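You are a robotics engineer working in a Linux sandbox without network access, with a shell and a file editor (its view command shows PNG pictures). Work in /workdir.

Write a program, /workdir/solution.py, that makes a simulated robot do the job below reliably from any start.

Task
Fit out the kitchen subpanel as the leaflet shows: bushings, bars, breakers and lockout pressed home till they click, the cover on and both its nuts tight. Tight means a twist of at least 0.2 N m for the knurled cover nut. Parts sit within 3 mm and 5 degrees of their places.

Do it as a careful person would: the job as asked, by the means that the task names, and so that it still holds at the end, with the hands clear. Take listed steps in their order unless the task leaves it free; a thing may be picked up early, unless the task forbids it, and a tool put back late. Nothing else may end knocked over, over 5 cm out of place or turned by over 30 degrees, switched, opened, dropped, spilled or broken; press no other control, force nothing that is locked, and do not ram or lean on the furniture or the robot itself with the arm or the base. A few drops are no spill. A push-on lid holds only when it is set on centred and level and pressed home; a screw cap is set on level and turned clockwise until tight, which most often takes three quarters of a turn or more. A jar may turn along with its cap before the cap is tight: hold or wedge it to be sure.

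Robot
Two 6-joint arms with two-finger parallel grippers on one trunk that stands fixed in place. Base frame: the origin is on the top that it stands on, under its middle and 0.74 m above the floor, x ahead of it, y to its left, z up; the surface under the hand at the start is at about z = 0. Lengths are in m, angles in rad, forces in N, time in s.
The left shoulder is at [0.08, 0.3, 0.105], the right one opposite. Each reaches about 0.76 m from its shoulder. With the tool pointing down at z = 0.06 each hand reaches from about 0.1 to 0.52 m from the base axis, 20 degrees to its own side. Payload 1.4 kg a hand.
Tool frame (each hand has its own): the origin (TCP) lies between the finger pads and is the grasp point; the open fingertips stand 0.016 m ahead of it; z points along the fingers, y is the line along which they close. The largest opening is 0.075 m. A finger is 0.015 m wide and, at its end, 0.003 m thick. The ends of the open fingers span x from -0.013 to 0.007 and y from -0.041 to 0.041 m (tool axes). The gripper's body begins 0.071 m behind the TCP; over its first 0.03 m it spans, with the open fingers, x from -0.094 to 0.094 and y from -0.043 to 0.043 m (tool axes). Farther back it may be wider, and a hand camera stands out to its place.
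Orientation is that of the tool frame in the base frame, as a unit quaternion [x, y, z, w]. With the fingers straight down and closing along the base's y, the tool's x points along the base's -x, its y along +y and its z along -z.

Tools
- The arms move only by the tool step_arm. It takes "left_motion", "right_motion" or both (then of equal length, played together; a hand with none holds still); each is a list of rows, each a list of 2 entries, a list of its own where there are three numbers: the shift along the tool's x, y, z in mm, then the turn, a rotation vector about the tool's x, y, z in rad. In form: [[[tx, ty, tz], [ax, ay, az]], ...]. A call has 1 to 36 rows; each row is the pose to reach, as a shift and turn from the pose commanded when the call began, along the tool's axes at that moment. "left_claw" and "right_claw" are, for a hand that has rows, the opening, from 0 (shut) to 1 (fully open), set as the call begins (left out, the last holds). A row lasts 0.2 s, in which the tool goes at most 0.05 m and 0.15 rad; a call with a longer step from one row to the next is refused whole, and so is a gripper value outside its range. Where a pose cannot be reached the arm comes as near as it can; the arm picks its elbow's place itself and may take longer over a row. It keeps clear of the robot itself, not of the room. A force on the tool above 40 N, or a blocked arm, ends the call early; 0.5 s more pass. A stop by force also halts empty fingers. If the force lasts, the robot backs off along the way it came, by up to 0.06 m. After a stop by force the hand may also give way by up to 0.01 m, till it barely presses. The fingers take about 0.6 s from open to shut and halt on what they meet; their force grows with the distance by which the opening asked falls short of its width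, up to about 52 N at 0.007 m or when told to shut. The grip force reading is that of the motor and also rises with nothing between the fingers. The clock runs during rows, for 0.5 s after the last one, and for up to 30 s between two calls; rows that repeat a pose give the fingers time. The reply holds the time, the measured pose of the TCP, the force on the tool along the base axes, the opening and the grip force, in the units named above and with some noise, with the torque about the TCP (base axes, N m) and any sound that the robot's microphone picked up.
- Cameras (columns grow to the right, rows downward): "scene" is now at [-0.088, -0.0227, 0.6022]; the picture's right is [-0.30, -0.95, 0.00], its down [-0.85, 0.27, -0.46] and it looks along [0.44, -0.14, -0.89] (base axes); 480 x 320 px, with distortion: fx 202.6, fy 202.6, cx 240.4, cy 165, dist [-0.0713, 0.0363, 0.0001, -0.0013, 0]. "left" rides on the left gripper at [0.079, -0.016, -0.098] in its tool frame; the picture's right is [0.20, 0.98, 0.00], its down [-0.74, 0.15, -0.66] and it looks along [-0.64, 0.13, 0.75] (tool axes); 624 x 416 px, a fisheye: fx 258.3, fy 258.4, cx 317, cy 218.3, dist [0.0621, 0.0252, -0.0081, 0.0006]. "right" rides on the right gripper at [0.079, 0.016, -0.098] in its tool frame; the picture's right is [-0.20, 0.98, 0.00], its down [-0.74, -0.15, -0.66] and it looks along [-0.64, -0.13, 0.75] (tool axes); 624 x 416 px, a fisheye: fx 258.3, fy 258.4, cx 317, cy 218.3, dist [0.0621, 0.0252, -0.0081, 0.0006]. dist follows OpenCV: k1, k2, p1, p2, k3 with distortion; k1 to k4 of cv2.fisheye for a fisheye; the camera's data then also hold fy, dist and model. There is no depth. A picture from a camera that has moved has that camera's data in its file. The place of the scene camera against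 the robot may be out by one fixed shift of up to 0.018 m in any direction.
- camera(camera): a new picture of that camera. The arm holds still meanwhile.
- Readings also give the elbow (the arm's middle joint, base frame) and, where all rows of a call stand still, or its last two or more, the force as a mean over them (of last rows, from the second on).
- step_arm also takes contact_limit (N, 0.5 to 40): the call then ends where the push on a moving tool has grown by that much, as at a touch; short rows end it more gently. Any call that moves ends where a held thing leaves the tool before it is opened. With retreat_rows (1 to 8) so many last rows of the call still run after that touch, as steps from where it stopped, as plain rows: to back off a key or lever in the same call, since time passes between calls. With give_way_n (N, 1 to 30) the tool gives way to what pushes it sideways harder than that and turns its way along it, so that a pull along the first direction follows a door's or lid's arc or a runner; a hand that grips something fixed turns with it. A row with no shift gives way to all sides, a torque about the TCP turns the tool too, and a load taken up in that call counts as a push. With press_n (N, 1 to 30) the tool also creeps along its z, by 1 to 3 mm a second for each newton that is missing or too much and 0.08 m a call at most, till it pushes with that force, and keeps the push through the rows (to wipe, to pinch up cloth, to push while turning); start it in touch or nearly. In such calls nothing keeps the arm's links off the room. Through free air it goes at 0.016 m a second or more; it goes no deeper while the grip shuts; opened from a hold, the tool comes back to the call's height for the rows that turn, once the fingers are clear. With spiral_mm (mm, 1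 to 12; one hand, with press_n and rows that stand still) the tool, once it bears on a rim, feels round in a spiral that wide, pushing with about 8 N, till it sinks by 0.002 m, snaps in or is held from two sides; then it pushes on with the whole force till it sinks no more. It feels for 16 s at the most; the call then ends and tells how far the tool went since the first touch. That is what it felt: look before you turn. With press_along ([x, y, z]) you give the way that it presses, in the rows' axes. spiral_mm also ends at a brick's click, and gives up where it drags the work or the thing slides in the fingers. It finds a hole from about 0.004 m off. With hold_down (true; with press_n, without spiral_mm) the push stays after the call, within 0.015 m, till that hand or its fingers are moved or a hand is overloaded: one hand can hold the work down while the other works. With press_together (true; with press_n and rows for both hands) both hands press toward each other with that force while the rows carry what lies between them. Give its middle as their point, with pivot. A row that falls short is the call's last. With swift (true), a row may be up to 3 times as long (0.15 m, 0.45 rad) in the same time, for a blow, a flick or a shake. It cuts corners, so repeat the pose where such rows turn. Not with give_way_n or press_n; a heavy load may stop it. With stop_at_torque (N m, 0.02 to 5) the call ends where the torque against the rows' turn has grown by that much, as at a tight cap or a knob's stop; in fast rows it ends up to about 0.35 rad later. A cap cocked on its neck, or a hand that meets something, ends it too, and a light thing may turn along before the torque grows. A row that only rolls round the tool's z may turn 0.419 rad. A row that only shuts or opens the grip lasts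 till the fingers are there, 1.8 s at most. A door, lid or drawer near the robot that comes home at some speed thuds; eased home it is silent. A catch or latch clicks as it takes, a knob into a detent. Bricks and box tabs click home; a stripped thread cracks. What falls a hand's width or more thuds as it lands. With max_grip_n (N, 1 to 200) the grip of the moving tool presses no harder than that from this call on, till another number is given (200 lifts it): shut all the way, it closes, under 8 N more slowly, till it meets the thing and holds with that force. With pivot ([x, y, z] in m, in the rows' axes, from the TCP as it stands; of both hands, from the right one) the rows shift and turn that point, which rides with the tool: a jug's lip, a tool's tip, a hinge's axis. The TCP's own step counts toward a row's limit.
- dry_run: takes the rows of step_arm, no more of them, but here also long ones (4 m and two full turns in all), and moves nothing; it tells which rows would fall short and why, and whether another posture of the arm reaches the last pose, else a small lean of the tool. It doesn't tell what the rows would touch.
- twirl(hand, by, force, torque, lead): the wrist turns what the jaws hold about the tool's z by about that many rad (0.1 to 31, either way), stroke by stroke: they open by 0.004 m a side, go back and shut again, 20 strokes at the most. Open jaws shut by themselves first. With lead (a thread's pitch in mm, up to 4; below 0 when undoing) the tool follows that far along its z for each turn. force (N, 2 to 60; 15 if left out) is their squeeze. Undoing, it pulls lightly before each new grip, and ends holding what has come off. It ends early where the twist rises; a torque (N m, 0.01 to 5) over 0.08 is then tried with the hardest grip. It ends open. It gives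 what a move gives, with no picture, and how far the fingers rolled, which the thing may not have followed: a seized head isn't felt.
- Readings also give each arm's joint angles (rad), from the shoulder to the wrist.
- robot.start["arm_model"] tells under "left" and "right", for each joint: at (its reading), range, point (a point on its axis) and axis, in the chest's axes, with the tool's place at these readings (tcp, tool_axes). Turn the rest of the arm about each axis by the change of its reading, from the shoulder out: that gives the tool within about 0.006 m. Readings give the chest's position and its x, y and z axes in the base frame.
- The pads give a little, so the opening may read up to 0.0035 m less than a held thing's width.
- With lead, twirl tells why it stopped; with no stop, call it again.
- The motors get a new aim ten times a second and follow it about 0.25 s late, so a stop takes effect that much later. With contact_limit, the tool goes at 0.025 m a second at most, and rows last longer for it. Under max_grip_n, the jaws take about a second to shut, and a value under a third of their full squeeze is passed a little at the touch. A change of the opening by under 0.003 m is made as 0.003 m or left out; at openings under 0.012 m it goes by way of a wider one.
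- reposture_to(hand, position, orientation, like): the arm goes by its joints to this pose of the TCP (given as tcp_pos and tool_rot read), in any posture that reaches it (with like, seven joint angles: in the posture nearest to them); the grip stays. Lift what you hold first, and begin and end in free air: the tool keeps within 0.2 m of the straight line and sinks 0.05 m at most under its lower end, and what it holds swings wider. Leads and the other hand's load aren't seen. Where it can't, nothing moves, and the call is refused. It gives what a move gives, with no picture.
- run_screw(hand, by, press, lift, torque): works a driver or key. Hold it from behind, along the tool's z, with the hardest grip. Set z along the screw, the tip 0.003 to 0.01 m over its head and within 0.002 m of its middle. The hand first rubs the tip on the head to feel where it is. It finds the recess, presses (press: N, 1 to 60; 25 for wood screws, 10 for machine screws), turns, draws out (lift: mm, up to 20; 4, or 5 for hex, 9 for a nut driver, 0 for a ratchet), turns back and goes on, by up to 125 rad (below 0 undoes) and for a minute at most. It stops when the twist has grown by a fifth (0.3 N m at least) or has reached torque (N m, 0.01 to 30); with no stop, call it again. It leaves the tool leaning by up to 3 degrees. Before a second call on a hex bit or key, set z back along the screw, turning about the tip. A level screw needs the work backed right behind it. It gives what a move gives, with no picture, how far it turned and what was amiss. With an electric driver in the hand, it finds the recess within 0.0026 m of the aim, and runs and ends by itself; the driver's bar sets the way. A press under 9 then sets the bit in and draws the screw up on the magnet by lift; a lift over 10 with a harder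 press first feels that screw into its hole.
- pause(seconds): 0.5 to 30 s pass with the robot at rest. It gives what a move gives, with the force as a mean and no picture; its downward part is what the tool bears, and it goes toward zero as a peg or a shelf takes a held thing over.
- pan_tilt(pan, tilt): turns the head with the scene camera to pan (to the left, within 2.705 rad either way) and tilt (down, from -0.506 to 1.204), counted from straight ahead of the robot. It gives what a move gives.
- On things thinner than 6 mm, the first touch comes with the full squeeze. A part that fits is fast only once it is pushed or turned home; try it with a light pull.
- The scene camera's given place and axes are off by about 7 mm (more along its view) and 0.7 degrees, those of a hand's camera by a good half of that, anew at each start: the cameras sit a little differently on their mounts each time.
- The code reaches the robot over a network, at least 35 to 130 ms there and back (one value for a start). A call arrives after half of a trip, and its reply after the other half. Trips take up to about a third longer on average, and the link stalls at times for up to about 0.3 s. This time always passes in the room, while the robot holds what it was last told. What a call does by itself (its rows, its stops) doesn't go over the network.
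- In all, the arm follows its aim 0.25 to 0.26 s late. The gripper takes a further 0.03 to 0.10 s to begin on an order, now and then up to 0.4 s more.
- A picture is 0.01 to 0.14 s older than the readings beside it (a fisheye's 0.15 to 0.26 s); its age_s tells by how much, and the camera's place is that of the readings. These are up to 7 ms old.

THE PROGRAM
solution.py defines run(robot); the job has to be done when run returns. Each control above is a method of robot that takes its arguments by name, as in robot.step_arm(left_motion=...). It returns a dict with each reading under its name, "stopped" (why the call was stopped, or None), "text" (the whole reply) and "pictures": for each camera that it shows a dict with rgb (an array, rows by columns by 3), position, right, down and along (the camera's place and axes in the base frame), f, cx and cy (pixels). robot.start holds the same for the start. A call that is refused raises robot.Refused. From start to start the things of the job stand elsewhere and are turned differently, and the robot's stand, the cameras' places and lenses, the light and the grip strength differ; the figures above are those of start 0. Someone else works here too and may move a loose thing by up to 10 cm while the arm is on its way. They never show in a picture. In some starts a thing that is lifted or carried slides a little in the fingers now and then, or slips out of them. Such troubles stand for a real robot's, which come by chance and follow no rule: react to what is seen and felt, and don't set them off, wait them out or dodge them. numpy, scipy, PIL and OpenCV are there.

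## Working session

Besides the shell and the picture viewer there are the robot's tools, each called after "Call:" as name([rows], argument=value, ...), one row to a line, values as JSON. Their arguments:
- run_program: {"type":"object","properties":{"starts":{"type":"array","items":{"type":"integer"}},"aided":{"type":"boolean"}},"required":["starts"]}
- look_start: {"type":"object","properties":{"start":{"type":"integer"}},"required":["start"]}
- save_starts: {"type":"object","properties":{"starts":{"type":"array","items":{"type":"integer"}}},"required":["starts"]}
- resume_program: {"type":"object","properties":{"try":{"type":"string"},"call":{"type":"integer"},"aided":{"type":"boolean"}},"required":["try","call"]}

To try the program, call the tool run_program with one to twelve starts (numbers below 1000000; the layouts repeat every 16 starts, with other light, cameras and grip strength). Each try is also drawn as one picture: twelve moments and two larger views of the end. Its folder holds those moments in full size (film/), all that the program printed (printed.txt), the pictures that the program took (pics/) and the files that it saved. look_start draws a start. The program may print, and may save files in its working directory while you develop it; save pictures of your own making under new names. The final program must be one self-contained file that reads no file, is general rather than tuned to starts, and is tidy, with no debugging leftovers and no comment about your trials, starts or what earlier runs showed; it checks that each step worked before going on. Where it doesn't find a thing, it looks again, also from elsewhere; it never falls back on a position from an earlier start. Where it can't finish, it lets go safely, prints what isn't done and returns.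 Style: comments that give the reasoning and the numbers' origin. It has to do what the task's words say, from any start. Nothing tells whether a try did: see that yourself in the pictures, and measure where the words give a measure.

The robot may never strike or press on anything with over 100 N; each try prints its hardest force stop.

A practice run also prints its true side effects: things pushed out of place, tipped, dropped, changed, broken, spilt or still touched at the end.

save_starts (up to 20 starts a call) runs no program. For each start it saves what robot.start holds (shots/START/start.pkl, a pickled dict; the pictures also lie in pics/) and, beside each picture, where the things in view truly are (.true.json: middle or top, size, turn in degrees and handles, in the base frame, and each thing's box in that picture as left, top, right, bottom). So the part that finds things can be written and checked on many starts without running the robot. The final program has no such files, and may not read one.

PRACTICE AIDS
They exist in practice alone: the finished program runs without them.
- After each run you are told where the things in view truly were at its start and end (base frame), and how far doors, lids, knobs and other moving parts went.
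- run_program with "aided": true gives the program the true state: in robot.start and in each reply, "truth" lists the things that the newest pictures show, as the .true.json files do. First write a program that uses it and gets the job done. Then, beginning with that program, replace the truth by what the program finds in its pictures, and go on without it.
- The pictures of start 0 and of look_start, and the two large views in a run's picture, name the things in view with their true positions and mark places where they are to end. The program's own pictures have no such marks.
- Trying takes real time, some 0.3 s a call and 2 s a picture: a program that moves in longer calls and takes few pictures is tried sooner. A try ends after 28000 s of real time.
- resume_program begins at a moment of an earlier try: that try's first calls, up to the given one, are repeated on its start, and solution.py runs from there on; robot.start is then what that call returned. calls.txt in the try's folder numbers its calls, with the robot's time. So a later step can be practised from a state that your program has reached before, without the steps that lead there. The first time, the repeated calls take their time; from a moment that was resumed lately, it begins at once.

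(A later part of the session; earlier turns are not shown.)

Call:
run_program(starts=[244,245,246,247,248,249,250,251,253,255,257,258])

```text
start 244: the program ran to its end; ended at 1440 s after 781 calls; force stops 0; side effects: none; picture: runs/042_start244/film.png
truly, at the start (base frame, m): subpanel cover middle [0.322, 0.167, 0.015], turned -79.0 degrees; cable bushing middle [0.264, -0.354, 0.011], turned -123.0 degrees; cable bushing middle [0.198, -0.455, 0.011], turned -104.0 degrees; cable bushing middle [0.138, -0.484, 0.011], turned -109.0 degrees; cable bushing middle [0.115, -0.579, 0.011], turned -109.0 degrees; white neutral bar middle [0.568, -0.056, 0.011], turned -92.0 degrees; green ground bar middle [0.55, 0.124, 0.011], turned -116.0 degrees; wide main breaker middle [0.429, -0.431, 0.034], turned -101.0 degrees; yellow topped breaker middle [0.323, -0.54, 0.034], turned -94.0 degrees; blue topped breaker middle [0.32, -0.414, 0.034], turned -83.0 degrees; white topped breaker middle [0.427, -0.581, 0.034], turned -110.0 degrees; yellow topped breaker middle [0.426, -0.517, 0.034], turned -101.0 degrees; yellow topped breaker middle [0.327, -0.596, 0.034], turned -86.0 degrees; blue topped breaker middle [0.314, -0.484, 0.034], turned -69.0 degrees; knurled cover nut middle [0.6, 0.038, 0.007], turned -62.0 degrees; knurled cover nut middle [0.675, 0.028, 0.007], turned -54.0 degrees
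truly, at the end (base frame, m): subpanel cover middle [0.33, -0.201, 0.077], turned -90.0 degrees; wide main breaker middle [0.375, -0.116, 0.054], turned -90.0 degrees; yellow topped breaker middle [0.375, -0.242, 0.054], turned -90.0 degrees; blue topped breaker middle [0.375, -0.186, 0.054], turned -89.0 degrees; white topped breaker middle [0.375, -0.214, 0.054], turned -90.0 degrees; yellow topped breaker middle [0.375, -0.158, 0.054], turned -90.0 degrees; yellow topped breaker middle [0.375, -0.27, 0.054], turned -90.0 degrees; blue topped breaker middle [0.375, -0.298, 0.054], turned -90.0 degrees; knurled cover nut middle [0.3, -0.081, 0.072], turned -24.0 degrees; knurled cover nut middle [0.3, -0.319, 0.072], turned -108.0 degrees; handle lockout middle [0.365, -0.116, 0.086], turned -90.0 degrees

start 245: the program ran to its end; ended at 1487 s after 850 calls; force stops 1, the hardest at 40 N; side effects: none; picture: runs/042_start245/film.png
truly, at the start (base frame, m): subpanel cover middle [0.28, 0.171, 0.015], turned -75.0 degrees; cable bushing middle [0.219, -0.399, 0.011], turned -111.0 degrees; cable bushing middle [0.23, -0.47, 0.011], turned -58.0 degrees; cable bushing middle [0.153, -0.475, 0.011], turned -101.0 degrees; cable bushing middle [0.251, -0.619, 0.011], turned -96.0 degrees; white neutral bar middle [0.537, 0.033, 0.011], turned -79.0 degrees; green ground bar middle [0.553, 0.131, 0.011], turned -83.0 degrees; wide main breaker middle [0.421, -0.405, 0.034], turned -101.0 degrees; yellow topped breaker middle [0.311, -0.535, 0.034], turned -98.0 degrees; blue topped breaker middle [0.314, -0.417, 0.034], turned -92.0 degrees; white topped breaker middle [0.473, -0.602, 0.034], turned -65.0 degrees; yellow topped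 breaker middle [0.431, -0.519, 0.034], turned -80.0 degrees; yellow topped breaker middle [0.374, -0.63, 0.034], turned -108.0 degrees; blue topped breaker middle [0.335, -0.485, 0.034], turned -95.0 degrees; knurled cover nut middle [0.448, 0.11, 0.007], turned -95.0 degrees; knurled cover nut middle [0.664, 0.026, 0.007], turned -89.0 degrees
truly, at the end (base frame, m): subpanel cover middle [0.33, -0.2, 0.077], turned -90.0 degrees; wide main breaker middle [0.375, -0.116, 0.054], turned -90.0 degrees; yellow topped breaker middle [0.375, -0.158, 0.054], turned -90.0 degrees; blue topped breaker middle [0.375, -0.186, 0.054], turned -90.0 degrees; white topped breaker middle [0.375, -0.214, 0.054], turned -90.0 degrees; yellow topped breaker middle [0.375, -0.242, 0.054], turned -90.0 degrees; yellow topped breaker middle [0.375, -0.27, 0.054], turned -90.0 degrees; blue topped breaker middle [0.375, -0.298, 0.054], turned -90.0 degrees; knurled cover nut middle [0.3, -0.081, 0.072], turned -117.0 degrees; knurled cover nut middle [0.3, -0.319, 0.072], turned 88.0 degrees; handle lockout middle [0.365, -0.116, 0.086], turned 90.0 degrees

start 246: the program ran to its end; ended at 1262 s after 724 calls; force stops 0; side effects: none; picture: runs/042_start246/film.png
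truly, at the start (base frame, m): subpanel cover middle [0.214, -0.046, 0.015], turned -114.0 degrees; cable bushing middle [0.225, -0.486, 0.011], turned -91.0 degrees; cable bushing middle [0.181, -0.55, 0.011], turned -91.0 degrees; cable bushing middle [0.144, -0.624, 0.011], turned -125.0 degrees; cable bushing middle [0.222, -0.72, 0.011], turned -72.0 degrees; white neutral bar middle [0.537, -0.105, 0.011], turned -87.0 degrees; green ground bar middle [0.424, 0.114, 0.011], turned -73.0 degrees; wide main breaker middle [0.425, -0.501, 0.034], turned -102.0 degrees; yellow topped breaker middle [0.327, -0.629, 0.034], turned -87.0 degrees; blue topped breaker middle [0.321, -0.517, 0.034], turned -89.0 degrees; white topped breaker middle [0.423, -0.717, 0.034], turned -101.0 degrees; yellow topped breaker middle [0.424, -0.614, 0.034], turned -97.0 degrees; yellow topped breaker middle [0.316, -0.683, 0.034], turned -91.0 degrees; blue topped breaker middle [0.332, -0.567, 0.034], turned -88.0 degrees; knurled cover nut middle [0.456, -0.164, 0.007], turned -78.0 degrees; knurled cover nut middle [0.596, -0.024, 0.007], turned -129.0 degrees
truly, at the end (base frame, m): subpanel cover middle [0.33, -0.301, 0.077], turned -90.0 degrees; cable bushing middle [0.262, -0.33, 0.018], turned -92.0 degrees; cable bushing middle [0.262, -0.39, 0.018], turned 122.0 degrees; white neutral bar middle [0.3, -0.248, 0.031], turned -90.0 degrees; green ground bar middle [0.3, -0.352, 0.031], turned -90.0 degrees; wide main breaker middle [0.375, -0.216, 0.054], turned -90.0 degrees; yellow topped breaker middle [0.375, -0.258, 0.054], turned -90.0 degrees; blue topped breaker middle [0.375, -0.286, 0.054], turned -89.0 degrees; white topped breaker middle [0.375, -0.314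, 0.054], turned -89.0 degrees; yellow topped breaker middle [0.375, -0.37, 0.054], turned -89.0 degrees; yellow topped breaker middle [0.375, -0.342, 0.054], turned -90.0 degrees; blue topped breaker middle [0.375, -0.398, 0.054], turned -89.0 degrees; knurled cover nut middle [0.3, -0.181, 0.072], turned -48.0 degrees; knurled cover nut middle [0.3, -0.419, 0.072], turned -121.0 degrees; handle lockout middle [0.365, -0.216, 0.086], turned 89.0 degrees

start 247: the program ran to its end; ended at 1405 s after 747 calls; force stops 0; side effects: none; picture: runs/042_start247/film.png
truly, at the start (base frame, m): subpanel cover middle [0.287, 0.161, 0.015], turned -79.0 degrees; cable bushing middle [0.187, -0.324, 0.011], turned -74.0 degrees; cable bushing middle [0.144, -0.463, 0.011], turned -127.0 degrees; cable bushing middle [0.209, -0.536, 0.011], turned -109.0 degrees; cable bushing middle [0.146, -0.598, 0.011], turned -80.0 degrees; white neutral bar middle [0.459, 0.027, 0.011], turned -112.0 degrees; green ground bar middle [0.537, 0.121, 0.011], turned -69.0 degrees; wide main breaker middle [0.453, -0.392, 0.034], turned -79.0 degrees; yellow topped breaker middle [0.336, -0.531, 0.034], turned -101.0 degrees; blue topped breaker middle [0.328, -0.377, 0.034], turned -58.0 degrees; white topped breaker middle [0.455, -0.598, 0.034], turned -87.0 degrees; yellow topped breaker middle [0.47, -0.458, 0.034], turned -87.0 degrees; yellow topped breaker middle [0.433, -0.53, 0.034], turned -83.0 degrees; blue topped breaker middle [0.376, -0.47, 0.034], turned -95.0 degrees; knurled cover nut middle [0.595, -0.028, 0.007], turned -122.0 degrees; knurled cover nut middle [0.572, 0.05, 0.007], turned -102.0 degrees
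truly, at the end (base frame, m): subpanel cover middle [0.33, -0.199, 0.077], turned -90.0 degrees; wide main breaker middle [0.375, -0.116, 0.054], turned -90.0 degrees; yellow topped breaker middle [0.375, -0.158, 0.054], turned -90.0 degrees; blue topped breaker middle [0.375, -0.298, 0.054], turned -90.0 degrees; white topped breaker middle [0.375, -0.214, 0.054], turned -90.0 degrees; yellow topped breaker middle [0.375, -0.27, 0.054], turned -90.0 degrees; yellow topped breaker middle [0.375, -0.242, 0.054], turned -90.0 degrees; blue topped breaker middle [0.375, -0.186, 0.054], turned -90.0 degrees; knurled cover nut middle [0.3, -0.319, 0.072], turned 35.0 degrees; knurled cover nut middle [0.3, -0.081, 0.072], turned 107.0 degrees; handle lockout middle [0.365, -0.116, 0.086], turned 90.0 degrees

start 248: the program ran to its end; ended at 1496 s after 831 calls; force stops 1, the hardest at 41 N; side effects: none; picture: runs/042_start248/film.png
truly, at the start (base frame, m): subpanel cover middle [0.274, 0.17, 0.015], turned -100.0 degrees; cable bushing middle [0.333, -0.38, 0.011], turned -69.0 degrees; cable bushing middle [0.166, -0.358, 0.011], turned -105.0 degrees; cable bushing middle [0.238, -0.46, 0.011], turned -80.0 degrees; cable bushing middle [0.209, -0.567, 0.011], turned -98.0 degrees; white neutral bar middle [0.511, 0.04, 0.011], turned -89.0 degrees; green ground bar middle [0.565, 0.031, 0.011], turned -120.0 degrees; wide main breaker middle [0.428, -0.432, 0.034], turned -84.0 degrees; yellow topped breaker middle [0.323, -0.527, 0.034], turned -86.0 degrees; blue topped breaker middle [0.334, -0.427, 0.034], turned -91.0 degrees; white topped breaker middle [0.457, -0.56, 0.034], turned -81.0 degrees; yellow topped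 breaker middle [0.53, -0.509, 0.034], turned -95.0 degrees; yellow topped breaker middle [0.337, -0.639, 0.034], turned -105.0 degrees; blue topped breaker middle [0.319, -0.472, 0.034], turned -89.0 degrees; knurled cover nut middle [0.506, -0.057, 0.007], turned -76.0 degrees; knurled cover nut middle [0.599, 0.125, 0.007], turned -76.0 degrees
truly, at the end (base frame, m): subpanel cover middle [0.329, -0.202, 0.077], turned -90.0 degrees; wide main breaker middle [0.375, -0.116, 0.054], turned -90.0 degrees; yellow topped breaker middle [0.375, -0.242, 0.054], turned -90.0 degrees; blue topped breaker middle [0.375, -0.186, 0.054], turned -89.0 degrees; white topped breaker middle [0.375, -0.214, 0.054], turned -90.0 degrees; yellow topped breaker middle [0.375, -0.27, 0.054], turned -89.0 degrees; yellow topped breaker middle [0.375, -0.158, 0.054], turned -90.0 degrees; blue topped breaker middle [0.375, -0.298, 0.054], turned -90.0 degrees; knurled cover nut middle [0.3, -0.081, 0.072], turned 63.0 degrees; knurled cover nut middle [0.3, -0.319, 0.072], turned -122.0 degrees; handle lockout middle [0.365, -0.116, 0.086], turned -89.0 degrees

start 249: the program ran to its end; ended at 1373 s after 759 calls; force stops 0; side effects: none; picture: runs/042_start249/film.png
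truly, at the start (base frame, m): subpanel cover middle [0.282, 0.168, 0.015], turned -119.0 degrees; cable bushing middle [0.329, -0.364, 0.011], turned -82.0 degrees; cable bushing middle [0.235, -0.474, 0.011], turned -65.0 degrees; cable bushing middle [0.161, -0.448, 0.011], turned -118.0 degrees; cable bushing middle [0.191, -0.571, 0.011], turned -114.0 degrees; white neutral bar middle [0.481, -0.044, 0.011], turned -67.0 degrees; green ground bar middle [0.538, 0.146, 0.011], turned -114.0 degrees; wide main breaker middle [0.441, -0.404, 0.034], turned -52.0 degrees; yellow topped breaker middle [0.31, -0.525, 0.034], turned -104.0 degrees; blue topped breaker middle [0.323, -0.424, 0.034], turned -88.0 degrees; white topped breaker middle [0.421, -0.584, 0.034], turned -61.0 degrees; yellow topped breaker middle [0.426, -0.502, 0.034], turned -84.0 degrees; yellow topped breaker middle [0.309, -0.596, 0.034], turned -91.0 degrees; blue topped breaker middle [0.191, -0.342, 0.034], turned -68.0 degrees; knurled cover nut middle [0.547, 0.022, 0.007], turned -66.0 degrees; knurled cover nut middle [0.606, 0.035, 0.007], turned -64.0 degrees
truly, at the end (base frame, m): subpanel cover middle [0.33, -0.2, 0.077], turned -90.0 degrees; wide main breaker middle [0.375, -0.116, 0.054], turned -90.0 degrees; yellow topped breaker middle [0.375, -0.158, 0.054], turned -90.0 degrees; blue topped breaker middle [0.375, -0.186, 0.054], turned -90.0 degrees; white topped breaker middle [0.375, -0.214, 0.054], turned -90.0 degrees; yellow topped breaker middle [0.375, -0.242, 0.054], turned -90.0 degrees; yellow topped breaker middle [0.375, -0.27, 0.054], turned -91.0 degrees; blue topped breaker middle [0.375, -0.298, 0.054], turned -90.0 degrees; knurled cover nut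 middle [0.3, -0.081, 0.072], turned -38.0 degrees; knurled cover nut middle [0.3, -0.319, 0.072], turned 92.0 degrees; handle lockout middle [0.365, -0.116, 0.086], turned 90.0 degrees

start 250: the program ran to its end; ended at 1386 s after 752 calls; force stops 0; side effects: none; picture: runs/042_start250/film.png
truly, at the start (base frame, m): subpanel cover middle [0.265, 0.205, 0.015], turned -73.0 degrees; cable bushing middle [0.175, -0.31, 0.011], turned -88.0 degrees; cable bushing middle [0.139, -0.417, 0.011], turned -79.0 degrees; cable bushing middle [0.121, -0.491, 0.011], turned -89.0 degrees; cable bushing middle [0.244, -0.533, 0.011], turned -53.0 degrees; white neutral bar middle [0.442, 0.103, 0.011], turned -70.0 degrees; green ground bar middle [0.464, 0.2, 0.011], turned -91.0 degrees; wide main breaker middle [0.378, -0.351, 0.034], turned -98.0 degrees; yellow topped breaker middle [0.261, -0.469, 0.034], turned -95.0 degrees; blue topped breaker middle [0.271, -0.355, 0.034], turned -92.0 degrees; white topped breaker middle [0.457, -0.513, 0.034], turned -96.0 degrees; yellow topped breaker middle [0.401, -0.429, 0.034], turned -87.0 degrees; yellow topped breaker middle [0.34, -0.55, 0.034], turned -87.0 degrees; blue topped breaker middle [0.259, -0.398, 0.034], turned -89.0 degrees; knurled cover nut middle [0.4, -0.019, 0.007], turned -101.0 degrees; knurled cover nut middle [0.549, 0.175, 0.007], turned -118.0 degrees
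truly, at the end (base frame, m): subpanel cover middle [0.28, -0.15, 0.077], turned -90.0 degrees; wide main breaker middle [0.325, -0.066, 0.054], turned -90.0 degrees; yellow topped breaker middle [0.325, -0.192, 0.054], turned -91.0 degrees; blue topped breaker middle [0.325, -0.136, 0.054], turned -90.0 degrees; white topped breaker middle [0.325, -0.164, 0.054], turned -90.0 degrees; yellow topped breaker middle [0.325, -0.108, 0.054], turned -90.0 degrees; yellow topped breaker middle [0.325, -0.22, 0.054], turned -90.0 degrees; blue topped breaker middle [0.325, -0.248, 0.054], turned -90.0 degrees; knurled cover nut middle [0.25, -0.269, 0.072], turned -77.0 degrees; knurled cover nut middle [0.25, -0.031, 0.072], turned 104.0 degrees; handle lockout middle [0.315, -0.066, 0.086], turned 90.0 degrees

start 251: the program ran to its end; ended at 1379 s after 762 calls; force stops 1, the hardest at 40 N; side effects: none; picture: runs/042_start251/film.png
truly, at the start (base frame, m): subpanel cover middle [0.27, 0.202, 0.015], turned -86.0 degrees; cable bushing middle [0.162, -0.234, 0.011], turned -86.0 degrees; cable bushing middle [0.261, -0.362, 0.011], turned -81.0 degrees; cable bushing middle [0.157, -0.465, 0.011], turned -85.0 degrees; cable bushing middle [0.24, -0.548, 0.011], turned -113.0 degrees; white neutral bar middle [0.421, 0.047, 0.011], turned -97.0 degrees; green ground bar middle [0.504, 0.088, 0.011], turned -114.0 degrees; wide main breaker middle [0.44, -0.365, 0.034], turned -67.0 degrees; yellow topped breaker middle [0.314, -0.496, 0.034], turned -85.0 degrees; blue topped breaker middle [0.336, -0.377, 0.034], turned -95.0 degrees; white topped breaker middle [0.426, -0.568, 0.034], turned -61.0 degrees; yellow topped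 breaker middle [0.423, -0.47, 0.034], turned -103.0 degrees; yellow topped breaker middle [0.331, -0.568, 0.034], turned -88.0 degrees; blue topped breaker middle [0.322, -0.442, 0.034], turned -89.0 degrees; knurled cover nut middle [0.607, -0.021, 0.007], turned -111.0 degrees; knurled cover nut middle [0.561, 0.064, 0.007], turned -67.0 degrees
truly, at the end (base frame, m): subpanel cover middle [0.33, -0.15, 0.077], turned -90.0 degrees; cable bushing middle [0.262, -0.12, 0.018], turned -112.0 degrees; cable bushing middle [0.262, -0.18, 0.018], turned 23.0 degrees; cable bushing middle [0.262, -0.06, 0.018], turned -99.0 degrees; wide main breaker middle [0.375, -0.066, 0.054], turned -90.0 degrees; yellow topped breaker middle [0.375, -0.192, 0.054], turned -90.0 degrees; blue topped breaker middle [0.375, -0.136, 0.054], turned -90.0 degrees; white topped breaker middle [0.375, -0.164, 0.054], turned -90.0 degrees; yellow topped breaker middle [0.375, -0.108, 0.054], turned -90.0 degrees; yellow topped breaker middle [0.375, -0.22, 0.054], turned -90.0 degrees; blue topped breaker middle [0.375, -0.248, 0.054], turned -90.0 degrees; knurled cover nut middle [0.3, -0.269, 0.072], turned -122.0 degrees; knurled cover nut middle [0.3, -0.031, 0.072], turned -37.0 degrees; handle lockout middle [0.365, -0.066, 0.086], turned 90.0 degrees

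start 253: the program ran to its end; ended at 1382 s after 771 calls; force stops 0; side effects: none; picture: runs/042_start253/film.png
truly, at the start (base frame, m): subpanel cover middle [0.268, 0.164, 0.015], turned -99.0 degrees; cable bushing middle [0.196, -0.365, 0.011], turned -93.0 degrees; cable bushing middle [0.198, -0.465, 0.011], turned -55.0 degrees; cable bushing middle [0.178, -0.518, 0.011], turned -90.0 degrees; cable bushing middle [0.196, -0.596, 0.011], turned -124.0 degrees; white neutral bar middle [0.549, 0.016, 0.011], turned -68.0 degrees; green ground bar middle [0.52, 0.129, 0.011], turned -95.0 degrees; wide main breaker middle [0.435, -0.398, 0.034], turned -72.0 degrees; yellow topped breaker middle [0.332, -0.543, 0.034], turned -77.0 degrees; blue topped breaker middle [0.31, -0.38, 0.034], turned -86.0 degrees; white topped breaker middle [0.549, -0.561, 0.034], turned -89.0 degrees; yellow topped breaker middle [0.422, -0.482, 0.034], turned -106.0 degrees; yellow topped breaker middle [0.413, -0.613, 0.034], turned -83.0 degrees; blue topped breaker middle [0.318, -0.474, 0.034], turned -100.0 degrees; knurled cover nut middle [0.428, 0.12, 0.007], turned -56.0 degrees; knurled cover nut middle [0.62, 0.009, 0.007], turned -82.0 degrees
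truly, at the end (base frame, m): subpanel cover middle [0.33, -0.2, 0.077], turned -90.0 degrees; cable bushing middle [0.262, -0.11, 0.018], turned -59.0 degrees; wide main breaker middle [0.375, -0.116, 0.054], turned -91.0 degrees; yellow topped breaker middle [0.375, -0.242, 0.054], turned -90.0 degrees; blue topped breaker middle [0.375, -0.186, 0.054], turned -90.0 degrees; white topped breaker middle [0.375, -0.214, 0.054], turned -90.0 degrees; yellow topped breaker middle [0.375, -0.158, 0.054], turned -90.0 degrees; yellow topped breaker middle [0.375, -0.27, 0.054], turned -90.0 degrees; blue topped breaker middle [0.375, -0.298, 0.054], turned -90.0 degrees; knurled cover nut middle [0.3, -0.081, 0.072], turned -74.0 degrees; knurled cover nut middle [0.3, -0.319, 0.072], turned -105.0 degrees; handle lockout middle [0.365, -0.116, 0.086], turned 89.0 degrees

start 255: the program ran to its end; ended at 1305 s after 697 calls; force stops 0; side effects: none; picture: runs/042_start255/film.png
truly, at the start (base frame, m): subpanel cover middle [0.318, 0.161, 0.015], turned -78.0 degrees; cable bushing middle [0.143, -0.36, 0.011], turned -103.0 degrees; cable bushing middle [0.153, -0.461, 0.011], turned -69.0 degrees; cable bushing middle [0.233, -0.448, 0.011], turned -88.0 degrees; cable bushing middle [0.223, -0.611, 0.011], turned -104.0 degrees; white neutral bar middle [0.525, 0.014, 0.011], turned -116.0 degrees; green ground bar middle [0.475, 0.071, 0.011], turned -92.0 degrees; wide main breaker middle [0.428, -0.409, 0.034], turned -70.0 degrees; yellow topped breaker middle [0.334, -0.532, 0.034], turned -82.0 degrees; blue topped breaker middle [0.311, -0.395, 0.034], turned -99.0 degrees; white topped breaker middle [0.502, -0.579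, 0.034], turned -94.0 degrees; yellow topped breaker middle [0.452, -0.532, 0.034], turned -89.0 degrees; yellow topped breaker middle [0.338, -0.636, 0.034], turned -72.0 degrees; blue topped breaker middle [0.323, -0.478, 0.034], turned -91.0 degrees; knurled cover nut middle [0.443, -0.093, 0.007], turned -86.0 degrees; knurled cover nut middle [0.602, 0.071, 0.007], turned -116.0 degrees
truly, at the end (base frame, m): subpanel cover middle [0.33, -0.2, 0.077], turned -90.0 degrees; wide main breaker middle [0.375, -0.116, 0.054], turned -90.0 degrees; yellow topped breaker middle [0.375, -0.158, 0.054], turned -90.0 degrees; blue topped breaker middle [0.375, -0.186, 0.054], turned -90.0 degrees; white topped breaker middle [0.375, -0.214, 0.054], turned -90.0 degrees; yellow topped breaker middle [0.375, -0.27, 0.054], turned -91.0 degrees; yellow topped breaker middle [0.375, -0.242, 0.054], turned -91.0 degrees; blue topped breaker middle [0.375, -0.298, 0.054], turned -90.0 degrees; knurled cover nut middle [0.3, -0.319, 0.072], turned 127.0 degrees; knurled cover nut middle [0.3, -0.081, 0.072], turned -89.0 degrees; handle lockout middle [0.365, -0.116, 0.086], turned 90.0 degrees

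start 257: the program ran to its end; ended at 1852 s after 944 calls; force stops 1, the hardest at 40 N; side effects: none; picture: runs/042_start257/film.png
truly, at the start (base frame, m): subpanel cover middle [0.309, 0.168, 0.015], turned -99.0 degrees; cable bushing middle [0.132, -0.349, 0.011], turned -78.0 degrees; cable bushing middle [0.258, -0.471, 0.011], turned -60.0 degrees; cable bushing middle [0.174, -0.457, 0.011], turned -54.0 degrees; cable bushing middle [0.147, -0.527, 0.011], turned -93.0 degrees; white neutral bar middle [0.551, 0.0, 0.011], turned -91.0 degrees; green ground bar middle [0.516, 0.121, 0.011], turned -68.0 degrees; wide main breaker middle [0.429, -0.396, 0.034], turned -102.0 degrees; yellow topped breaker middle [0.31, -0.532, 0.034], turned -92.0 degrees; blue topped breaker middle [0.32, -0.402, 0.034], turned -79.0 degrees; white topped breaker middle [0.428, -0.597, 0.034], turned -86.0 degrees; yellow topped breaker middle [0.437, -0.485, 0.034], turned -92.0 degrees; yellow topped breaker middle [0.331, -0.624, 0.034], turned -77.0 degrees; blue topped breaker middle [0.344, -0.474, 0.034], turned -97.0 degrees; knurled cover nut middle [0.591, 0.021, 0.007], turned -58.0 degrees; knurled cover nut middle [0.58, 0.113, 0.007], turned -110.0 degrees
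truly, at the end (base frame, m): subpanel cover middle [0.329, -0.201, 0.077], turned -90.0 degrees; wide main breaker middle [0.375, -0.116, 0.054], turned -90.0 degrees; yellow topped breaker middle [0.375, -0.242, 0.054], turned -90.0 degrees; blue topped breaker middle [0.375, -0.298, 0.054], turned -90.0 degrees; white topped breaker middle [0.375, -0.214, 0.054], turned -90.0 degrees; yellow topped breaker middle [0.375, -0.158, 0.054], turned -90.0 degrees; yellow topped breaker middle [0.375, -0.27, 0.054], turned -90.0 degrees; blue topped breaker middle [0.375, -0.186, 0.054], turned -91.0 degrees; knurled cover nut middle [0.3, -0.319, 0.072], turned -62.0 degrees; knurled cover nut middle [0.3, -0.081, 0.072], turned 112.0 degrees; handle lockout middle [0.365, -0.116, 0.086], turned 90.0 degrees

start 258: the program ran to its end; ended at 1280 s after 701 calls; force stops 0; side effects: none; picture: runs/042_start258/film.png
truly, at the start (base frame, m): subpanel cover middle [0.315, 0.158, 0.015], turned -81.0 degrees; cable bushing middle [0.197, -0.277, 0.011], turned -120.0 degrees; cable bushing middle [0.182, -0.394, 0.011], turned -117.0 degrees; cable bushing middle [0.221, -0.474, 0.011], turned -79.0 degrees; cable bushing middle [0.15, -0.52, 0.011], turned -103.0 degrees; white neutral bar middle [0.498, 0.04, 0.011], turned -95.0 degrees; green ground bar middle [0.554, 0.035, 0.011], turned -121.0 degrees; wide main breaker middle [0.425, -0.422, 0.034], turned -105.0 degrees; yellow topped breaker middle [0.343, -0.551, 0.034], turned -90.0 degrees; blue topped breaker middle [0.32, -0.422, 0.034], turned -100.0 degrees; white topped breaker middle [0.46, -0.59, 0.034], turned -117.0 degrees; yellow topped breaker middle [0.487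, -0.496, 0.034], turned -104.0 degrees; yellow topped breaker middle [0.358, -0.624, 0.034], turned -91.0 degrees; blue topped breaker middle [0.343, -0.492, 0.034], turned -100.0 degrees; knurled cover nut middle [0.474, -0.07, 0.007], turned -80.0 degrees; knurled cover nut middle [0.582, 0.106, 0.007], turned -76.0 degrees
truly, at the end (base frame, m): subpanel cover middle [0.33, -0.201, 0.077], turned -90.0 degrees; wide main breaker middle [0.375, -0.116, 0.054], turned -90.0 degrees; yellow topped breaker middle [0.375, -0.158, 0.054], turned -90.0 degrees; blue topped breaker middle [0.375, -0.186, 0.054], turned -90.0 degrees; white topped breaker middle [0.375, -0.214, 0.054], turned -90.0 degrees; yellow topped breaker middle [0.375, -0.27, 0.054], turned -90.0 degrees; yellow topped breaker middle [0.375, -0.242, 0.054], turned -90.0 degrees; blue topped breaker middle [0.375, -0.298, 0.054], turned -90.0 degrees; knurled cover nut middle [0.3, -0.081, 0.072], turned -7.0 degrees; knurled cover nut middle [0.3, -0.319, 0.072], turned -120.0 degrees; handle lockout middle [0.365, -0.116, 0.086], turned 90.0 degrees
```

```bash
cd /workdir; N=14 python dev/sum.py 042 | cut -c1-210
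```

```text
## 042_start244
<2 bushing> [230s p27 m71] TROUBLE the bushing isn't where it was
<5 ground> [436s p50 m165] set down at [0.18 0.04 0. ] up [0. 0. 1.] 0.3 [-1.22 1.22 -1.56 0.25 0.04 -0.38]
   [442s p51 m166] SLID 1.2 [-0. 1. -0.7]
<6 main> [522s p61 m202] SLID 4.4 [ 0.3 4.1 -0.1]
   [526s p62 m206] SLID 4.5 [0.3 4.1 0. ]
<9 white> [659s p77 m283] SLID 4.1 [0.2 3.1 4.9]
   [663s p78 m287] SLID 4.1 [0.1 3.2 4.9]
   [667s p79 m290] SLID 4.1 [0.2 3. 4.9]
   [668s p80 m291] SLID 4.1 [0.2 3. 5. ]
<11 yellow> [745s p89 m334] SLID 3.4 [-0.1 3.3 3.1]
   [748s p90 m336] SLID 3.4 [-0.1 3.1 3.3]
<14 nut> [880s p106 m415] set down at [0.2 0.04 0. ] up [0. 0. 1.] 0.45 [-1.29 1.33 -1.76 0.28 0.58 1.83]
   [930s p112 m437] SLID 2.6 [-0.7 3.1 -2.7]
<15 nut> [1140s p117 m513] raked [-44.2 51. 1.2] [ 6. -2.8 6.5]
   [1168s p122 m531] set down at [0.2 0.02 0. ] up [0. 0. 1.] 0.43 [-1.36 1.34 -1.79 0.42 0.71 1.61]
<16 lockout> [1440s p135 m646] FINISHED 17
## 042_start245
<4 neutral> [332s p38 m134] set down at [ 0.16 -0.02 0. ] up [0. 0. 1.] 0.41 [-1.09 1.49 -1.91 0.75 -0.47 -0.95]
<5 ground> [429s p49 m182] set down at [0.14 0.06 0. ] up [0. 0. 1.] 0.31 [-1.17 1.04 -1.42 -0.05 -0.04 0.07]
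<11 yellow> [728s p86 m351] note right stopped in row 6: the held thing left the tool ['stopped in row 6: the held thing left the tool']
   [728s p86 m351] TROUBLE the yellow has slipped out
<12 blue> [817s p97 m398] note right stopped in row 3: the force on the tool passed its limit at 40 N ['stopped in row 3: the force on the tool passed
   [832s p98 m408] on top [-1.2 -0.8 0.6] [-1.4 0.3 0.3]
<13 cover> [868s p103 m425] SLID 6.2 [1.8 3.2 0.1]
   [872s p104 m428] SLID 6.3 [1.8 3.2 0.1]
<14 nut> [921s p108 m459] set down at [0.2 0.06 0. ] up [0. 0. 1.] 0.33 [-0.93 1.34 -1.74 0.38 0.01 0.62]
<15 nut> [1180s p121 m567] raked [-42.7 50.3 0.6] [ 4.9 -2.7 6.4]
   [1206s p126 m582] set down at [0.22 0.04 0. ] up [0. 0. 1.] 0.43 [-0.74 1.35 -1.8 0.38 -0.68 -1.67]
<16 lockout> [1450s p138 m685] SLID 2.2 [1.2 0.3 1.4]
   [1463s p139 m696] lowered (-0.0, 2.2) [-0.8 1. 11.9 -0.4 0.2 -0. ] [-2.4 -1.9 -1.6]
   [1471s p140 m702] lowered (0.0, -2.2) [ 0.4 -1.3 2.6 0.1 -0.2 0. ] [-3.5 -2.1 -1.3]
   [1487s p141 m709] FINISHED 17
## 042_start246
<2 bushing> [234s p29 m88] lowered (1.6, -1.6) [ 0.9 -2. 11.3 0. 0.2 0.3] [-1. -0.1 1.1]
   [243s p30 m96] lowered (-1.6, 1.6) [-0.7 1.6 3.9 0.6 0. -0.3] [0.3 1.2 0.6]
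<5 ground> [376s p45 m165] set down at [0.28 0.12 0. ] up [0. 0. 1.] 0.39 [-0.66 1.28 -1.63 0.32 0.01 0.14]
<15 nut> [999s p103 m495] set down at [ 0.28 -0.52 0. ] up [0. 0. 1.] 0.44 [-1.02 1.36 -1.83 0.46 0.68 1.56]
<16 lockout> [1262s p115 m609] FINISHED 17
## 042_start247
<5 ground> [389s p46 m149] set down at [0.16 0.02 0. ] up [0. 0. 1.] 0.38 [-1.26 1.56 -1.91 0.7 -0.11 -0.26]
<7 yellow> [529s p63 m219] SLID 4.6 [-0. 4.1 4.5]
   [535s p64 m224] SLID 4.7 [-0.1 4.3 4.3]
<11 yellow> [702s p82 m320] note right stopped in row 6: the held thing left the tool ['stopped in row 6: the held thing left the tool']
   [702s p82 m320] TROUBLE the yellow has slipped out
<14 nut> [895s p106 m413] set down at [0.2 0.04 0. ] up [0. 0. 1.] 0.44 [-0.96 1.42 -1.81 0.4 -0.51 -1.63]
<15 nut> [1137s p116 m510] set down at [0.2 0.04 0. ] up [0. 0. 1.] 0.45 [-0.84 1.35 -1.8 0.34 -0.69 -1.79]
   [1206s p123 m542] lowered (-2.1, -0.6) [-1.4 0.4 4.9 0.1 -0. 0.2] [-2.3 -0.2 0.6]
<16 lockout> [1405s p130 m617] FINISHED 17
## 042_start248
<2 bushing> [248s p31 m77] TROUBLE the bushing isn't where it was
<3 bushing> [372s p43 m127] lowered (0.6, -2.1) [ 0.2 4.8 11.6 1.6 0.1 0.1] [-1.2 0.2 -0.5]
   [379s p44 m133] lowered (-0.6, 2.1) [-1.7 8.5 11.8 1.6 0.3 0.2] [-1.2 0.3 0.5]
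   [387s p45 m140] lowered (1.7, 0.5) [ 1.2 6.4 11.6 1.2 0.3 -0.1] [0.2 0.5 0.9]
   [394s p46 m147] lowered (-1.7, -0.5) [-2.6 6.2 11.7 1.5 0.1 0.4] [-0.9 0.4 0.4]
   [402s p47 m153] lowered (1.2, -4.2) [ 0.7 -3.6 3.6 0.1 0.2 0.4] [3.5 2. 1.8]
   [408s p47 m156] note right stopped in row 4: the force on the tool passed its limit at 41 N ['heard: snap', 'stopped in row 4: the force on 
<4 neutral> [446s p51 m179] set down at [0.18 0. 0. ] up [0. 0. 1.] 0.4 [-0.98 1.17 -1.52 0.27 -0.23 0.99]
<5 ground> [543s p62 m232] set down at [ 0.5 -0.26 0. ] up [0. 0. 1.] 0.42 [-0.02 1.13 -1.43 0.67 0.51 1.03]
<15 nut> [1212s p121 m575] set down at [0.2 0.02 0. ] up [0. 0. 1.] 0.42 [-1.25 1.4 -1.8 0.46 0.44 1.53]
   [1286s p128 m612] lowered (1.9, 1.1) [ 0.7 1.4 4.8 0.3 0.3 -0.4] [1.4 2.3 2.5]
<16 lockout> [1496s p134 m697] FINISHED 17
## 042_start249
<3 bushing> [274s p29 m92] UNSEEN bushing
<5 ground> [404s p45 m155] set down at [0.18 0.02 0. ] up [0. 0. 1.] 0.41 [-1.07 1.21 -1.55 0.28 0.02 0.55]
<8 blue> [580s p66 m250] SLID 5.0 [0.1 3.9 4. ]
   [586s p67 m255] SLID 5.0 [0.1 4.1 4. ]
   [590s p68 m260] SLID 4.9 [0. 4.1 4.1]
<9 white> [634s p72 m288] SLID 5.1 [0. 4.4 4.4]
   [638s p73 m292] SLID 5.1 [0.2 4.3 4.3]
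   [642s p74 m295] SLID 5.1 [0.2 4.1 4.3]
   [644s p75 m298] SLID 5.2 [0.2 4.1 4.3]
<12 blue> [772s p89 m374] SLID 1.2 [ 0.2 -0. 2.4]
   [778s p90 m378] SLID 1.2 [ 0.3 -0.1 2.3]
<13 cover> [821s p95 m402] SLID 3.0 [ 0.6 2.3 -0.2]
   [826s p96 m406] SLID 3.0 [ 0.6 2.3 -0.2]
<14 nut> [877s p100 m438] set down at [0.2 0.04 0. ] up [0. 0. 1.] 0.44 [-1.22 1.33 -1.74 0.27 0.52 1.77]
<15 nut> [1113s p111 m534] set down at [0.18 0.04 0. ] up [0. 0. 1.] 0.45 [-0.85 1.33 -1.79 0.24 -0.67 -1.83]
<16 lockout> [1373s p123 m636] FINISHED 17
## 042_start250
<4 neutral> [361s p42 m125] set down at [0.14 0.08 0. ] up [0. 0. 1.] 0.28 [-1.28 1.46 -1.85 0.37 0.03 -0.37]
<5 ground> [467s p55 m180] set down at [0.14 0.08 0. ] up [0. 0. 1.] 0.31 [-1.28 1.46 -1.85 0.37 0.03 -0.38]
<14 nut> [917s p108 m430] set down at [0.18 0.08 0. ] up [0. 0. 1.] 0.39 [-0.97 1.43 -1.86 0.43 0.03 0.62]
<15 nut> [1131s p116 m511] UNSEEN nut
   [1136s p117 m512] UNSEEN nut
   [1140s p118 m513] aside [0.12 0.13 0.001] [0.12 0.131 0. ]
<16 lockout> [1386s p130 m622] FINISHED 17
## 042_start251
<5 ground> [389s p46 m153] set down at [0.16 0.02 0. ] up [0. 0. 1.] 0.43 [-1.06 1.35 -1.72 0.36 -0.08 1.08]
   [449s p54 m180] SLID 1.6 [ 1.6 -2.1 2.4]
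   [456s p56 m186] SLID 1.5 [ 1.3 -1.8 1.3]
   [456s p56 m186] lowered (0.0, 1.8) [-0. 1.5 5.1 1.3 0. 0.1] [-2.1 0.5 2.1]
   [465s p56 m191] note right stopped in row 4: the force on the tool passed its limit at 40 N ['stopped in row 4: the force on the tool passed
   [468s p57 m193] SLID 1.7 [ 1.4 -1.8 2.2]
   [468s p57 m193] lowered (0.0, 1.8) [-0. -1.9 4.8 -0.4 -0.7 0.1] [-2. -0.2 1.9]
   [477s p59 m201] SLID 1.6 [ 1.1 -1.5 2.1]
   [477s p59 m201] lowered (0.0, -2.2) [ 0.1 -1.7 4.1 -0.2 -0.3 0.4] [-1. 2.8 5. ]
   [485s p59 m206] lowered (0.0, -2.2) [ 0.2 -0.8 2.2 0.2 -0.5 0.3] [-0.4 0.7 2.4]
<14 nut> [870s p104 m427] set down at [0.2 0.04 0. ] up [0. 0. 1.] 0.44 [-1.15 1.4 -1.8 0.35 0.33 1.71]
<15 nut> [1107s p114 m523] set down at [0.2 0.02 0. ] up [0. 0. 1.] 0.44 [-1.38 1.31 -1.8 0.39 0.71 1.7 ]
<16 lockout> [1379s p126 m636] FINISHED 17
## 042_start253
<1 bushing> [180s p23 m54] SLID 1.2 [ 0.6 0.3 -1.3]
<4 neutral> [326s p37 m127] set down at [ 0.2 -0.02 0. ] up [0. 0. 1.] 0.42 [-1.29 1.33 -1.71 0.5 0.52 1.23]
<5 ground> [424s p49 m175] set down at [ 0.2 -0.02 0. ] up [0. 0. 1.] 0.42 [-0.96 1.09 -1.37 0.18 -0.15 0.94]
<7 yellow> [544s p64 m239] note right stopped in row 5: the held thing left the tool ['stopped in row 5: the held thing left the tool']
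   [544s p64 m239] TROUBLE the yellow has slipped out
<14 nut> [885s p105 m432] set down at [0.2 0.04 0. ] up [0. 0. 1.] 0.33 [-0.93 1.27 -1.67 0.34 -0.07 0.64]
<15 nut> [1121s p116 m535] set down at [0.22 0.04 0. ] up [0. 0. 1.] 0.45 [-1.27 1.23 -1.7 0.19 0.69 1.85]
   [1129s p117 m536] SLID 2.0 [-0.6 -0.5 0.4]
<16 lockout> [1382s p129 m642] FINISHED 17
## 042_start255
<5 ground> [378s p49 m143] set down at [0.18 0.06 0. ] up [0. 0. 1.] 0.29 [-1.22 1.38 -1.74 0.41 -0.02 -0.35]
<14 nut> [801s p101 m377] set down at [0.2 0.04 0. ] up [0. 0. 1.] 0.45 [-1.28 1.38 -1.77 0.33 0.47 1.84]
<15 nut> [1015s p109 m461] aside [0.113 0.106 0.001] [0.113 0.107 0. ]
   [1059s p112 m471] raked [ 3.9 73.7 -0.7] [ 4.3 -5.7 7.6]
<16 lockout> [1305s p125 m572] FINISHED 17
## 042_start257
<3 bushing> [320s p39 m101] raked [ -3.4 -73.6 -15. ] [-0.9 4.9 4. ]
   [325s p41 m103] TROUBLE no bushing is within reach
   [384s p46 m114] raked [ -3.1 -47.4 -12.2] [-1. 3.7 3.8]
<5 ground> [520s p63 m189] set down at [0.16 0.02 0. ] up [0. 0. 1.] 0.39 [-1.18 1.52 -1.88 0.59 0.03 0.13]
   [587s p71 m220] DONE ground in place 0
<6 main> [656s p79 m262] on top [-2.2 0.9 18.3] [-4.4 -1.9 -1.6]
   [666s p79 m268] note right stopped in row 4: the force on the tool passed its limit at 40 N ['stopped in row 4: the force on the tool passed
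   [682s p83 m275] TROUBLE the main isn't home
   [794s p94 m286] TROUBLE the main can't be made out
   [838s p97 m290] UNSEEN main
   [896s p102 m300] set down at [0.131 0.017 0.038] up [-1. 0. 0.] 1.96 [-1.31 1.57 -1.91 0.65 0.34 0.73]
   [948s p107 m318] set down at [ 0.16 -0.1 0. ] up [0. 0. 1.] 0.42 [ 1.23 1.61 -1.89 0.24 0.02 0.86]
<14 nut> [1348s p154 m555] set down at [0.2 0.04 0. ] up [0. 0. 1.] 0.44 [-0.88 1.42 -1.83 0.4 -0.51 -1.46]
<15 nut> [1583s p164 m651] set down at [0.22 0.06 0. ] up [0. 0. 1.] 0.44 [-1.2 1.34 -1.79 0.25 0.68 1.78]
<16 lockout> [1852s p178 m766] FINISHED 17
## 042_start258
<4 neutral> [351s p39 m130] set down at [0.18 0.06 0. ] up [0. 0. 1.] 0.26 [-1.21 1.4 -1.74 0.4 -0.03 -0.36]
<15 nut> [1026s p104 m484] set down at [0.22 0.04 0. ] up [0. 0. 1.] 0.44 [-1.15 1.46 -1.83 0.51 0.36 1.39]
<16 lockout> [1280s p116 m585] FINISHED 17
```

```bash
cd /workdir && N=200 python dev/sum.py 042_start257 240 720 | grep -v "box 0\|ckpt\|note right stopped in row . (right hand): the force on the tool changed" | cut -c1-170 | tail -90
```

```text
[408s p50 m124] bench 0.8 [ 0.5 -1.2 2.6]
[412s p50 m128] at grasp [ 0. -0.2 0.2] [ 0. -2. 0.7]
[414s p50 m129] gripped 28.8 29 [-0.6 0.8 0.3] [ 1.3 -2.6 1.2]
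[414s p51 m129] hold 0.91 47 [ 0.7 0. 0.3 0. -0.1 0. ]
[422s p52 m131] held 465 0.74 [ 0.2 -0.2 0.3] 0.75 [ 0.3 -0.4 1. ] 28.8
[422s p52 m131] align bushing 16 [ 0.2 -0.1 -1.6 0.2 -0.2 -0.4]
[429s p52 m136] lowered (0, 0) [-0.2 1.1 2.1 0.3 -0.1 0. ] [1.2 0.2 2.6]
[431s p52 m137] note right None ['heard: snap']
[431s p52 m137] press 14 [-0.1 -1.4 31.5] [ 6.4 2.3 19. ] 28.8
[438s p53 m141] check 0.95 55 [ 0.5 -0.1 -0.6 -0.4 0.7 -0. ]
[438s p53 m141] DONE bushing in place 1
[438s p53 m141] ===== 4 neutral cpu 164
[442s p54 m142] pick right neutral 80 [-1.1 4. -0.3 -0. 0. 0.1] z -4.7 cost 1.81 lean 0.3 0.3 play 8.0 0
[444s p55 m143] pick right neutral 21 [ 1. 0.4 0.4 -0. -0. 0.1] z -4.2 cost 1.81 lean 0.3 0.3 play 8.0 0
[457s p55 m153] bench 1.0 [-6.6 -4.5 -1.1]
[459s p55 m156] at grasp [ 0. -0.3 -1.3] [-1.9 -0.1 -2.3]
[461s p55 m157] gripped 8.7 10.4 [ 0.7 -0.4 0.4] [1.6 1. 0.2]
[461s p56 m157] hold 0.91 94 [ 0.7 -0.9 0.2 0.3 -0.1 -0.2]
[468s p57 m159] held 691 0.83 [ 0.1 -0.3 0.2] 0.83 [ 0.1 -0.3 0.1] 8.7
[468s p57 m159] bar end -0.5 0.55
[472s p58 m160] held 691 0.81 [ 0.1 -0. 0.1] 0.82 [ 0. -0. -0.] 8.7
[472s p58 m160] align neutral 14 [ 0. 1.8 -1. 0.6 -0.3 0.2]
[481s p59 m169] held 692 0.74 [-0.2 0.3 -0.1] 0.74 [-0.2 0.3 -0.1] 8.7
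[481s p59 m169] lowered (0, 0) [ 0.6 2.2 2.2 0.6 -0.2 0.1] [-1. 0. 1.6]
[484s p59 m170] press 14 [-0.1 -1.3 34.4] [ 0. -0.2 15.6] 8.7
[486s p59 m171] note right None ['heard: snap']
[486s p59 m171] press 21 [-0.1 -1.7 32.8] [-0.3 -0.6 21.1] 8.7
[488s p59 m173] lowered (0, 0) [ 0.8 1.8 0.7 0.7 -0.2 0. ] [-4.6 -2.1 -1.3]
[492s p60 m175] check 0.8 110 [-1.5 -0.6 3.6 0.3 3.2 0.3]
[492s p60 m175] DONE neutral in place 1
[492s p60 m175] ===== 5 ground cpu 166
[503s p61 m177] pick left ground 81 [-2. -7.9 -0.5 -0. -0. -0.3] z -5.8 cost 1.18 lean 0.3 0.0 play 8.0 0
[505s p62 m178] pick left ground 21 [-1.3 -1.9 0. -0. -0. -0.2] z -5.8 cost 1.18 lean 0.3 0.0 play 8.0 0
[514s p62 m184] bench 2.1 [ 0.6 -0.1 1.4]
[516s p62 m187] at grasp [0.3 0.5 1.3] [-3. 0.7 -2.3]
[518s p62 m188] gripped 8.7 10.4 [0.6 0.2 2. ] [-2.1 1.5 -0.1]
[518s p63 m188] hold 0.78 93 [-1.4 0.5 1.1 -0.1 -0.4 -0.3]
[520s p63 m189] set down at [0.16 0.02 0. ] up [0. 0. 1.] 0.39 [-1.18 1.52 -1.88 0.59 0.03 0.13]
[527s p64 m190] held 644 0.91 [-0.1 0.1 -0. ] 0.91 [-0.1 0.1 -0.1] 8.7
[534s p64 m194] down [-0.6 2. -2.7 0.1 0.3 -0.3] [-2.5 3.1 -0.5]
[549s p66 m198] pick right ground 78 [ 3.5 6.8 0.8 0. 0. -1. ] z -1.9 cost 0.3 lean 0.0 0.0 play 8.0 0
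[551s p67 m199] pick right ground 21 [-0.4 -0. 2. -0. -0. 0. ] z 0.1 cost 0.3 lean 0.0 0.0 play 8.0 0
[562s p67 m206] bench 3.0 [ 1.3 -1.3 0.8]
[564s p67 m209] at grasp [0.3 0.9 0.3] [ 0.6 4.3 -1.3]
[566s p67 m210] gripped 9.0 10.4 [-0.1 0.4 0.4] [0.8 3.9 0.1]
[566s p68 m210] hold 0.71 84 [-0.5 -0.2 0.1 0.2 -0.1 -0.1]
[573s p69 m212] held 636 0.79 [ 0.4 -0.7 0.1] 0.79 [ 0.3 -0.6 -0.3] 9.0
[573s p69 m212] bar end 3.0 0.82
[577s p70 m213] held 635 0.78 [ 0.1 -0.1 0. ] 0.78 [ 0.1 -0.1 -0.3] 9.0
[577s p70 m213] align ground 14 [-1.7 1.2 0.5 -0.7 0.3 -0.2]
[581s p70 m216] note right None ['heard: snap']
[583s p70 m218] lowered (0, 0) [ 0.1 0.3 2.5 0.2 -0.3 -0. ] [-1.8 -0.6 1.4]
[587s p71 m220] check 0.88 70 [ 2.4 3.8 -3.1 1.4 -3.3 -0.3]
[587s p71 m220] DONE ground in place 0
[587s p71 m220] ===== 6 main cpu 171
[592s p72 m221] pick right main 48 [ 1.3 -0.4 -0.5 0. 0. 0.2] z -2.4 cost 0.05 lean 0.0 0.0 play 8.0 0
[597s p72 m226] at grasp [ 0.1 -0.4 0.7] [ 1.1 -0.6 1.8]
[599s p72 m227] gripped 52.7 52.6 [ 0.9 0.4 -0.9] [-0.3 0.1 0.3]
[599s p73 m227] hold 0.82 212 [-1.5 -0.2 -0.6 0.1 0.1 -0.5]
[606s p74 m229] held 2280 0.80 [0. 0. 0.1] 0.81 [-0. 0.1 0.1] 52.7
[606s p74 m229] align main 50 [ 1.6 0. 0.1 -0.2 -0.8 0.4]
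[611s p75 m234] held 2280 0.77 [ 0.1 -0. 0.2] 0.77 [ 0.1 -0.1 0.2] 52.7
[611s p75 m234] align main 16 [-1.3 0.7 1.9 -0.1 0.2 -0.1]
[618s p75 m239] lowered (0, 0) [ 0.1 0.3 3. 0.2 -0.6 -0.1] [-4.4 -2.4 -2. ]
[620s p75 m240] press 14 [-2.9 -0.2 62. ] [-0.5 -1.1 11.9] 53.0
[622s p75 m241] press 21 [-2.9 -0.3 61.3] [-1.1 -0.4 18.1] 53.0
[624s p75 m242] press 30 [-4.4 -1.1 58.8] [ 2.1 0.5 26.6] 53.0
[626s p75 m243] nudge [-4.6 -1.2 57.9] [ 2.3 -0.2 26.8]
[627s p75 m244] nudge [-4.8 -1.1 56.2] [ 5.6 1.4 30.1]
[628s p75 m245] nudge [-5. -1. 55.6] [ 3.9 1.2 31.7]
[634s p76 m249] check 0.36 163 [-0.2 -1.8 -1.4 0.5 0.2 0.5]
[636s p77 m250] check 0.38 177 [-1.6 1.2 4.8 -0.7 0. -0.4]
[639s p78 m251] check 0.44 190 [ 2.3 3.9 -2.6 1.6 0.8 0.6]
[644s p79 m252] check 0.6 151 [-1.1 -1.3 5.7 -0. 1.6 5.1]
[656s p79 m262] on top [-2.2 0.9 18.3] [-4.4 -1.9 -1.6]
[658s p79 m263] press 14 [ 3.9 0.7 90.2] [ 6.1 2. 17.6] 29.8
[660s p79 m264] press 21 [ 3.8 0.5 89.7] [ 4.7 1.4 21.9] 29.8
[662s p79 m265] press 30 [ 2.3 -0.5 85.8] [ 3.5 1.2 28.4] 29.8
[663s p79 m266] nudge [ 2.2 -0.4 84.4] [ 5.9 1.7 31. ]
[665s p79 m267] nudge [ 2.1 -0.1 83.9] [ 5.8 2.4 32.2]
[666s p79 m268] note right stopped in row 4: the force on the tool passed its limit at 40 N ['stopped in row 4: the force on the tool passed its limit at 40 N']
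[672s p80 m272] check 0.48 184 [-1. 0.3 9.1 -1.6 -0.5 5.1]
[674s p81 m273] check 0.39 166 [-1.9 1.4 5.8 0.1 -0.2 -0.3]
[677s p82 m274] check 0.47 180 [ 1. 0. 0.6 -1.9 0.3 -1.4]
[682s p83 m275] check 0.38 131 [-1.9 0.4 6. 1.3 1.4 3.3]
[682s p83 m275] TROUBLE the main isn't home
[690s p86 m278] new main [ 0.386 -0.058 0.047] 0 up [0. 1. 0.] 21.1
[690s p86 m278] survey right [ 0.57 0.81 -0.51 0.08 0.03 -0.81] missing []
[711s p87 m279] pick right main 39 [-16.5 -21.7 57. -90.1 8.8 -8.3] z 18.5 cost 1.72 lean 0.97 0.0 play 6.0 0
[718s p88 m280] pick right main 28 [-31.5 4. 13.4 2.9 70.8 4.6] z 5.6 cost 1.04 lean 0.2 0.0 play 8.0 0
```

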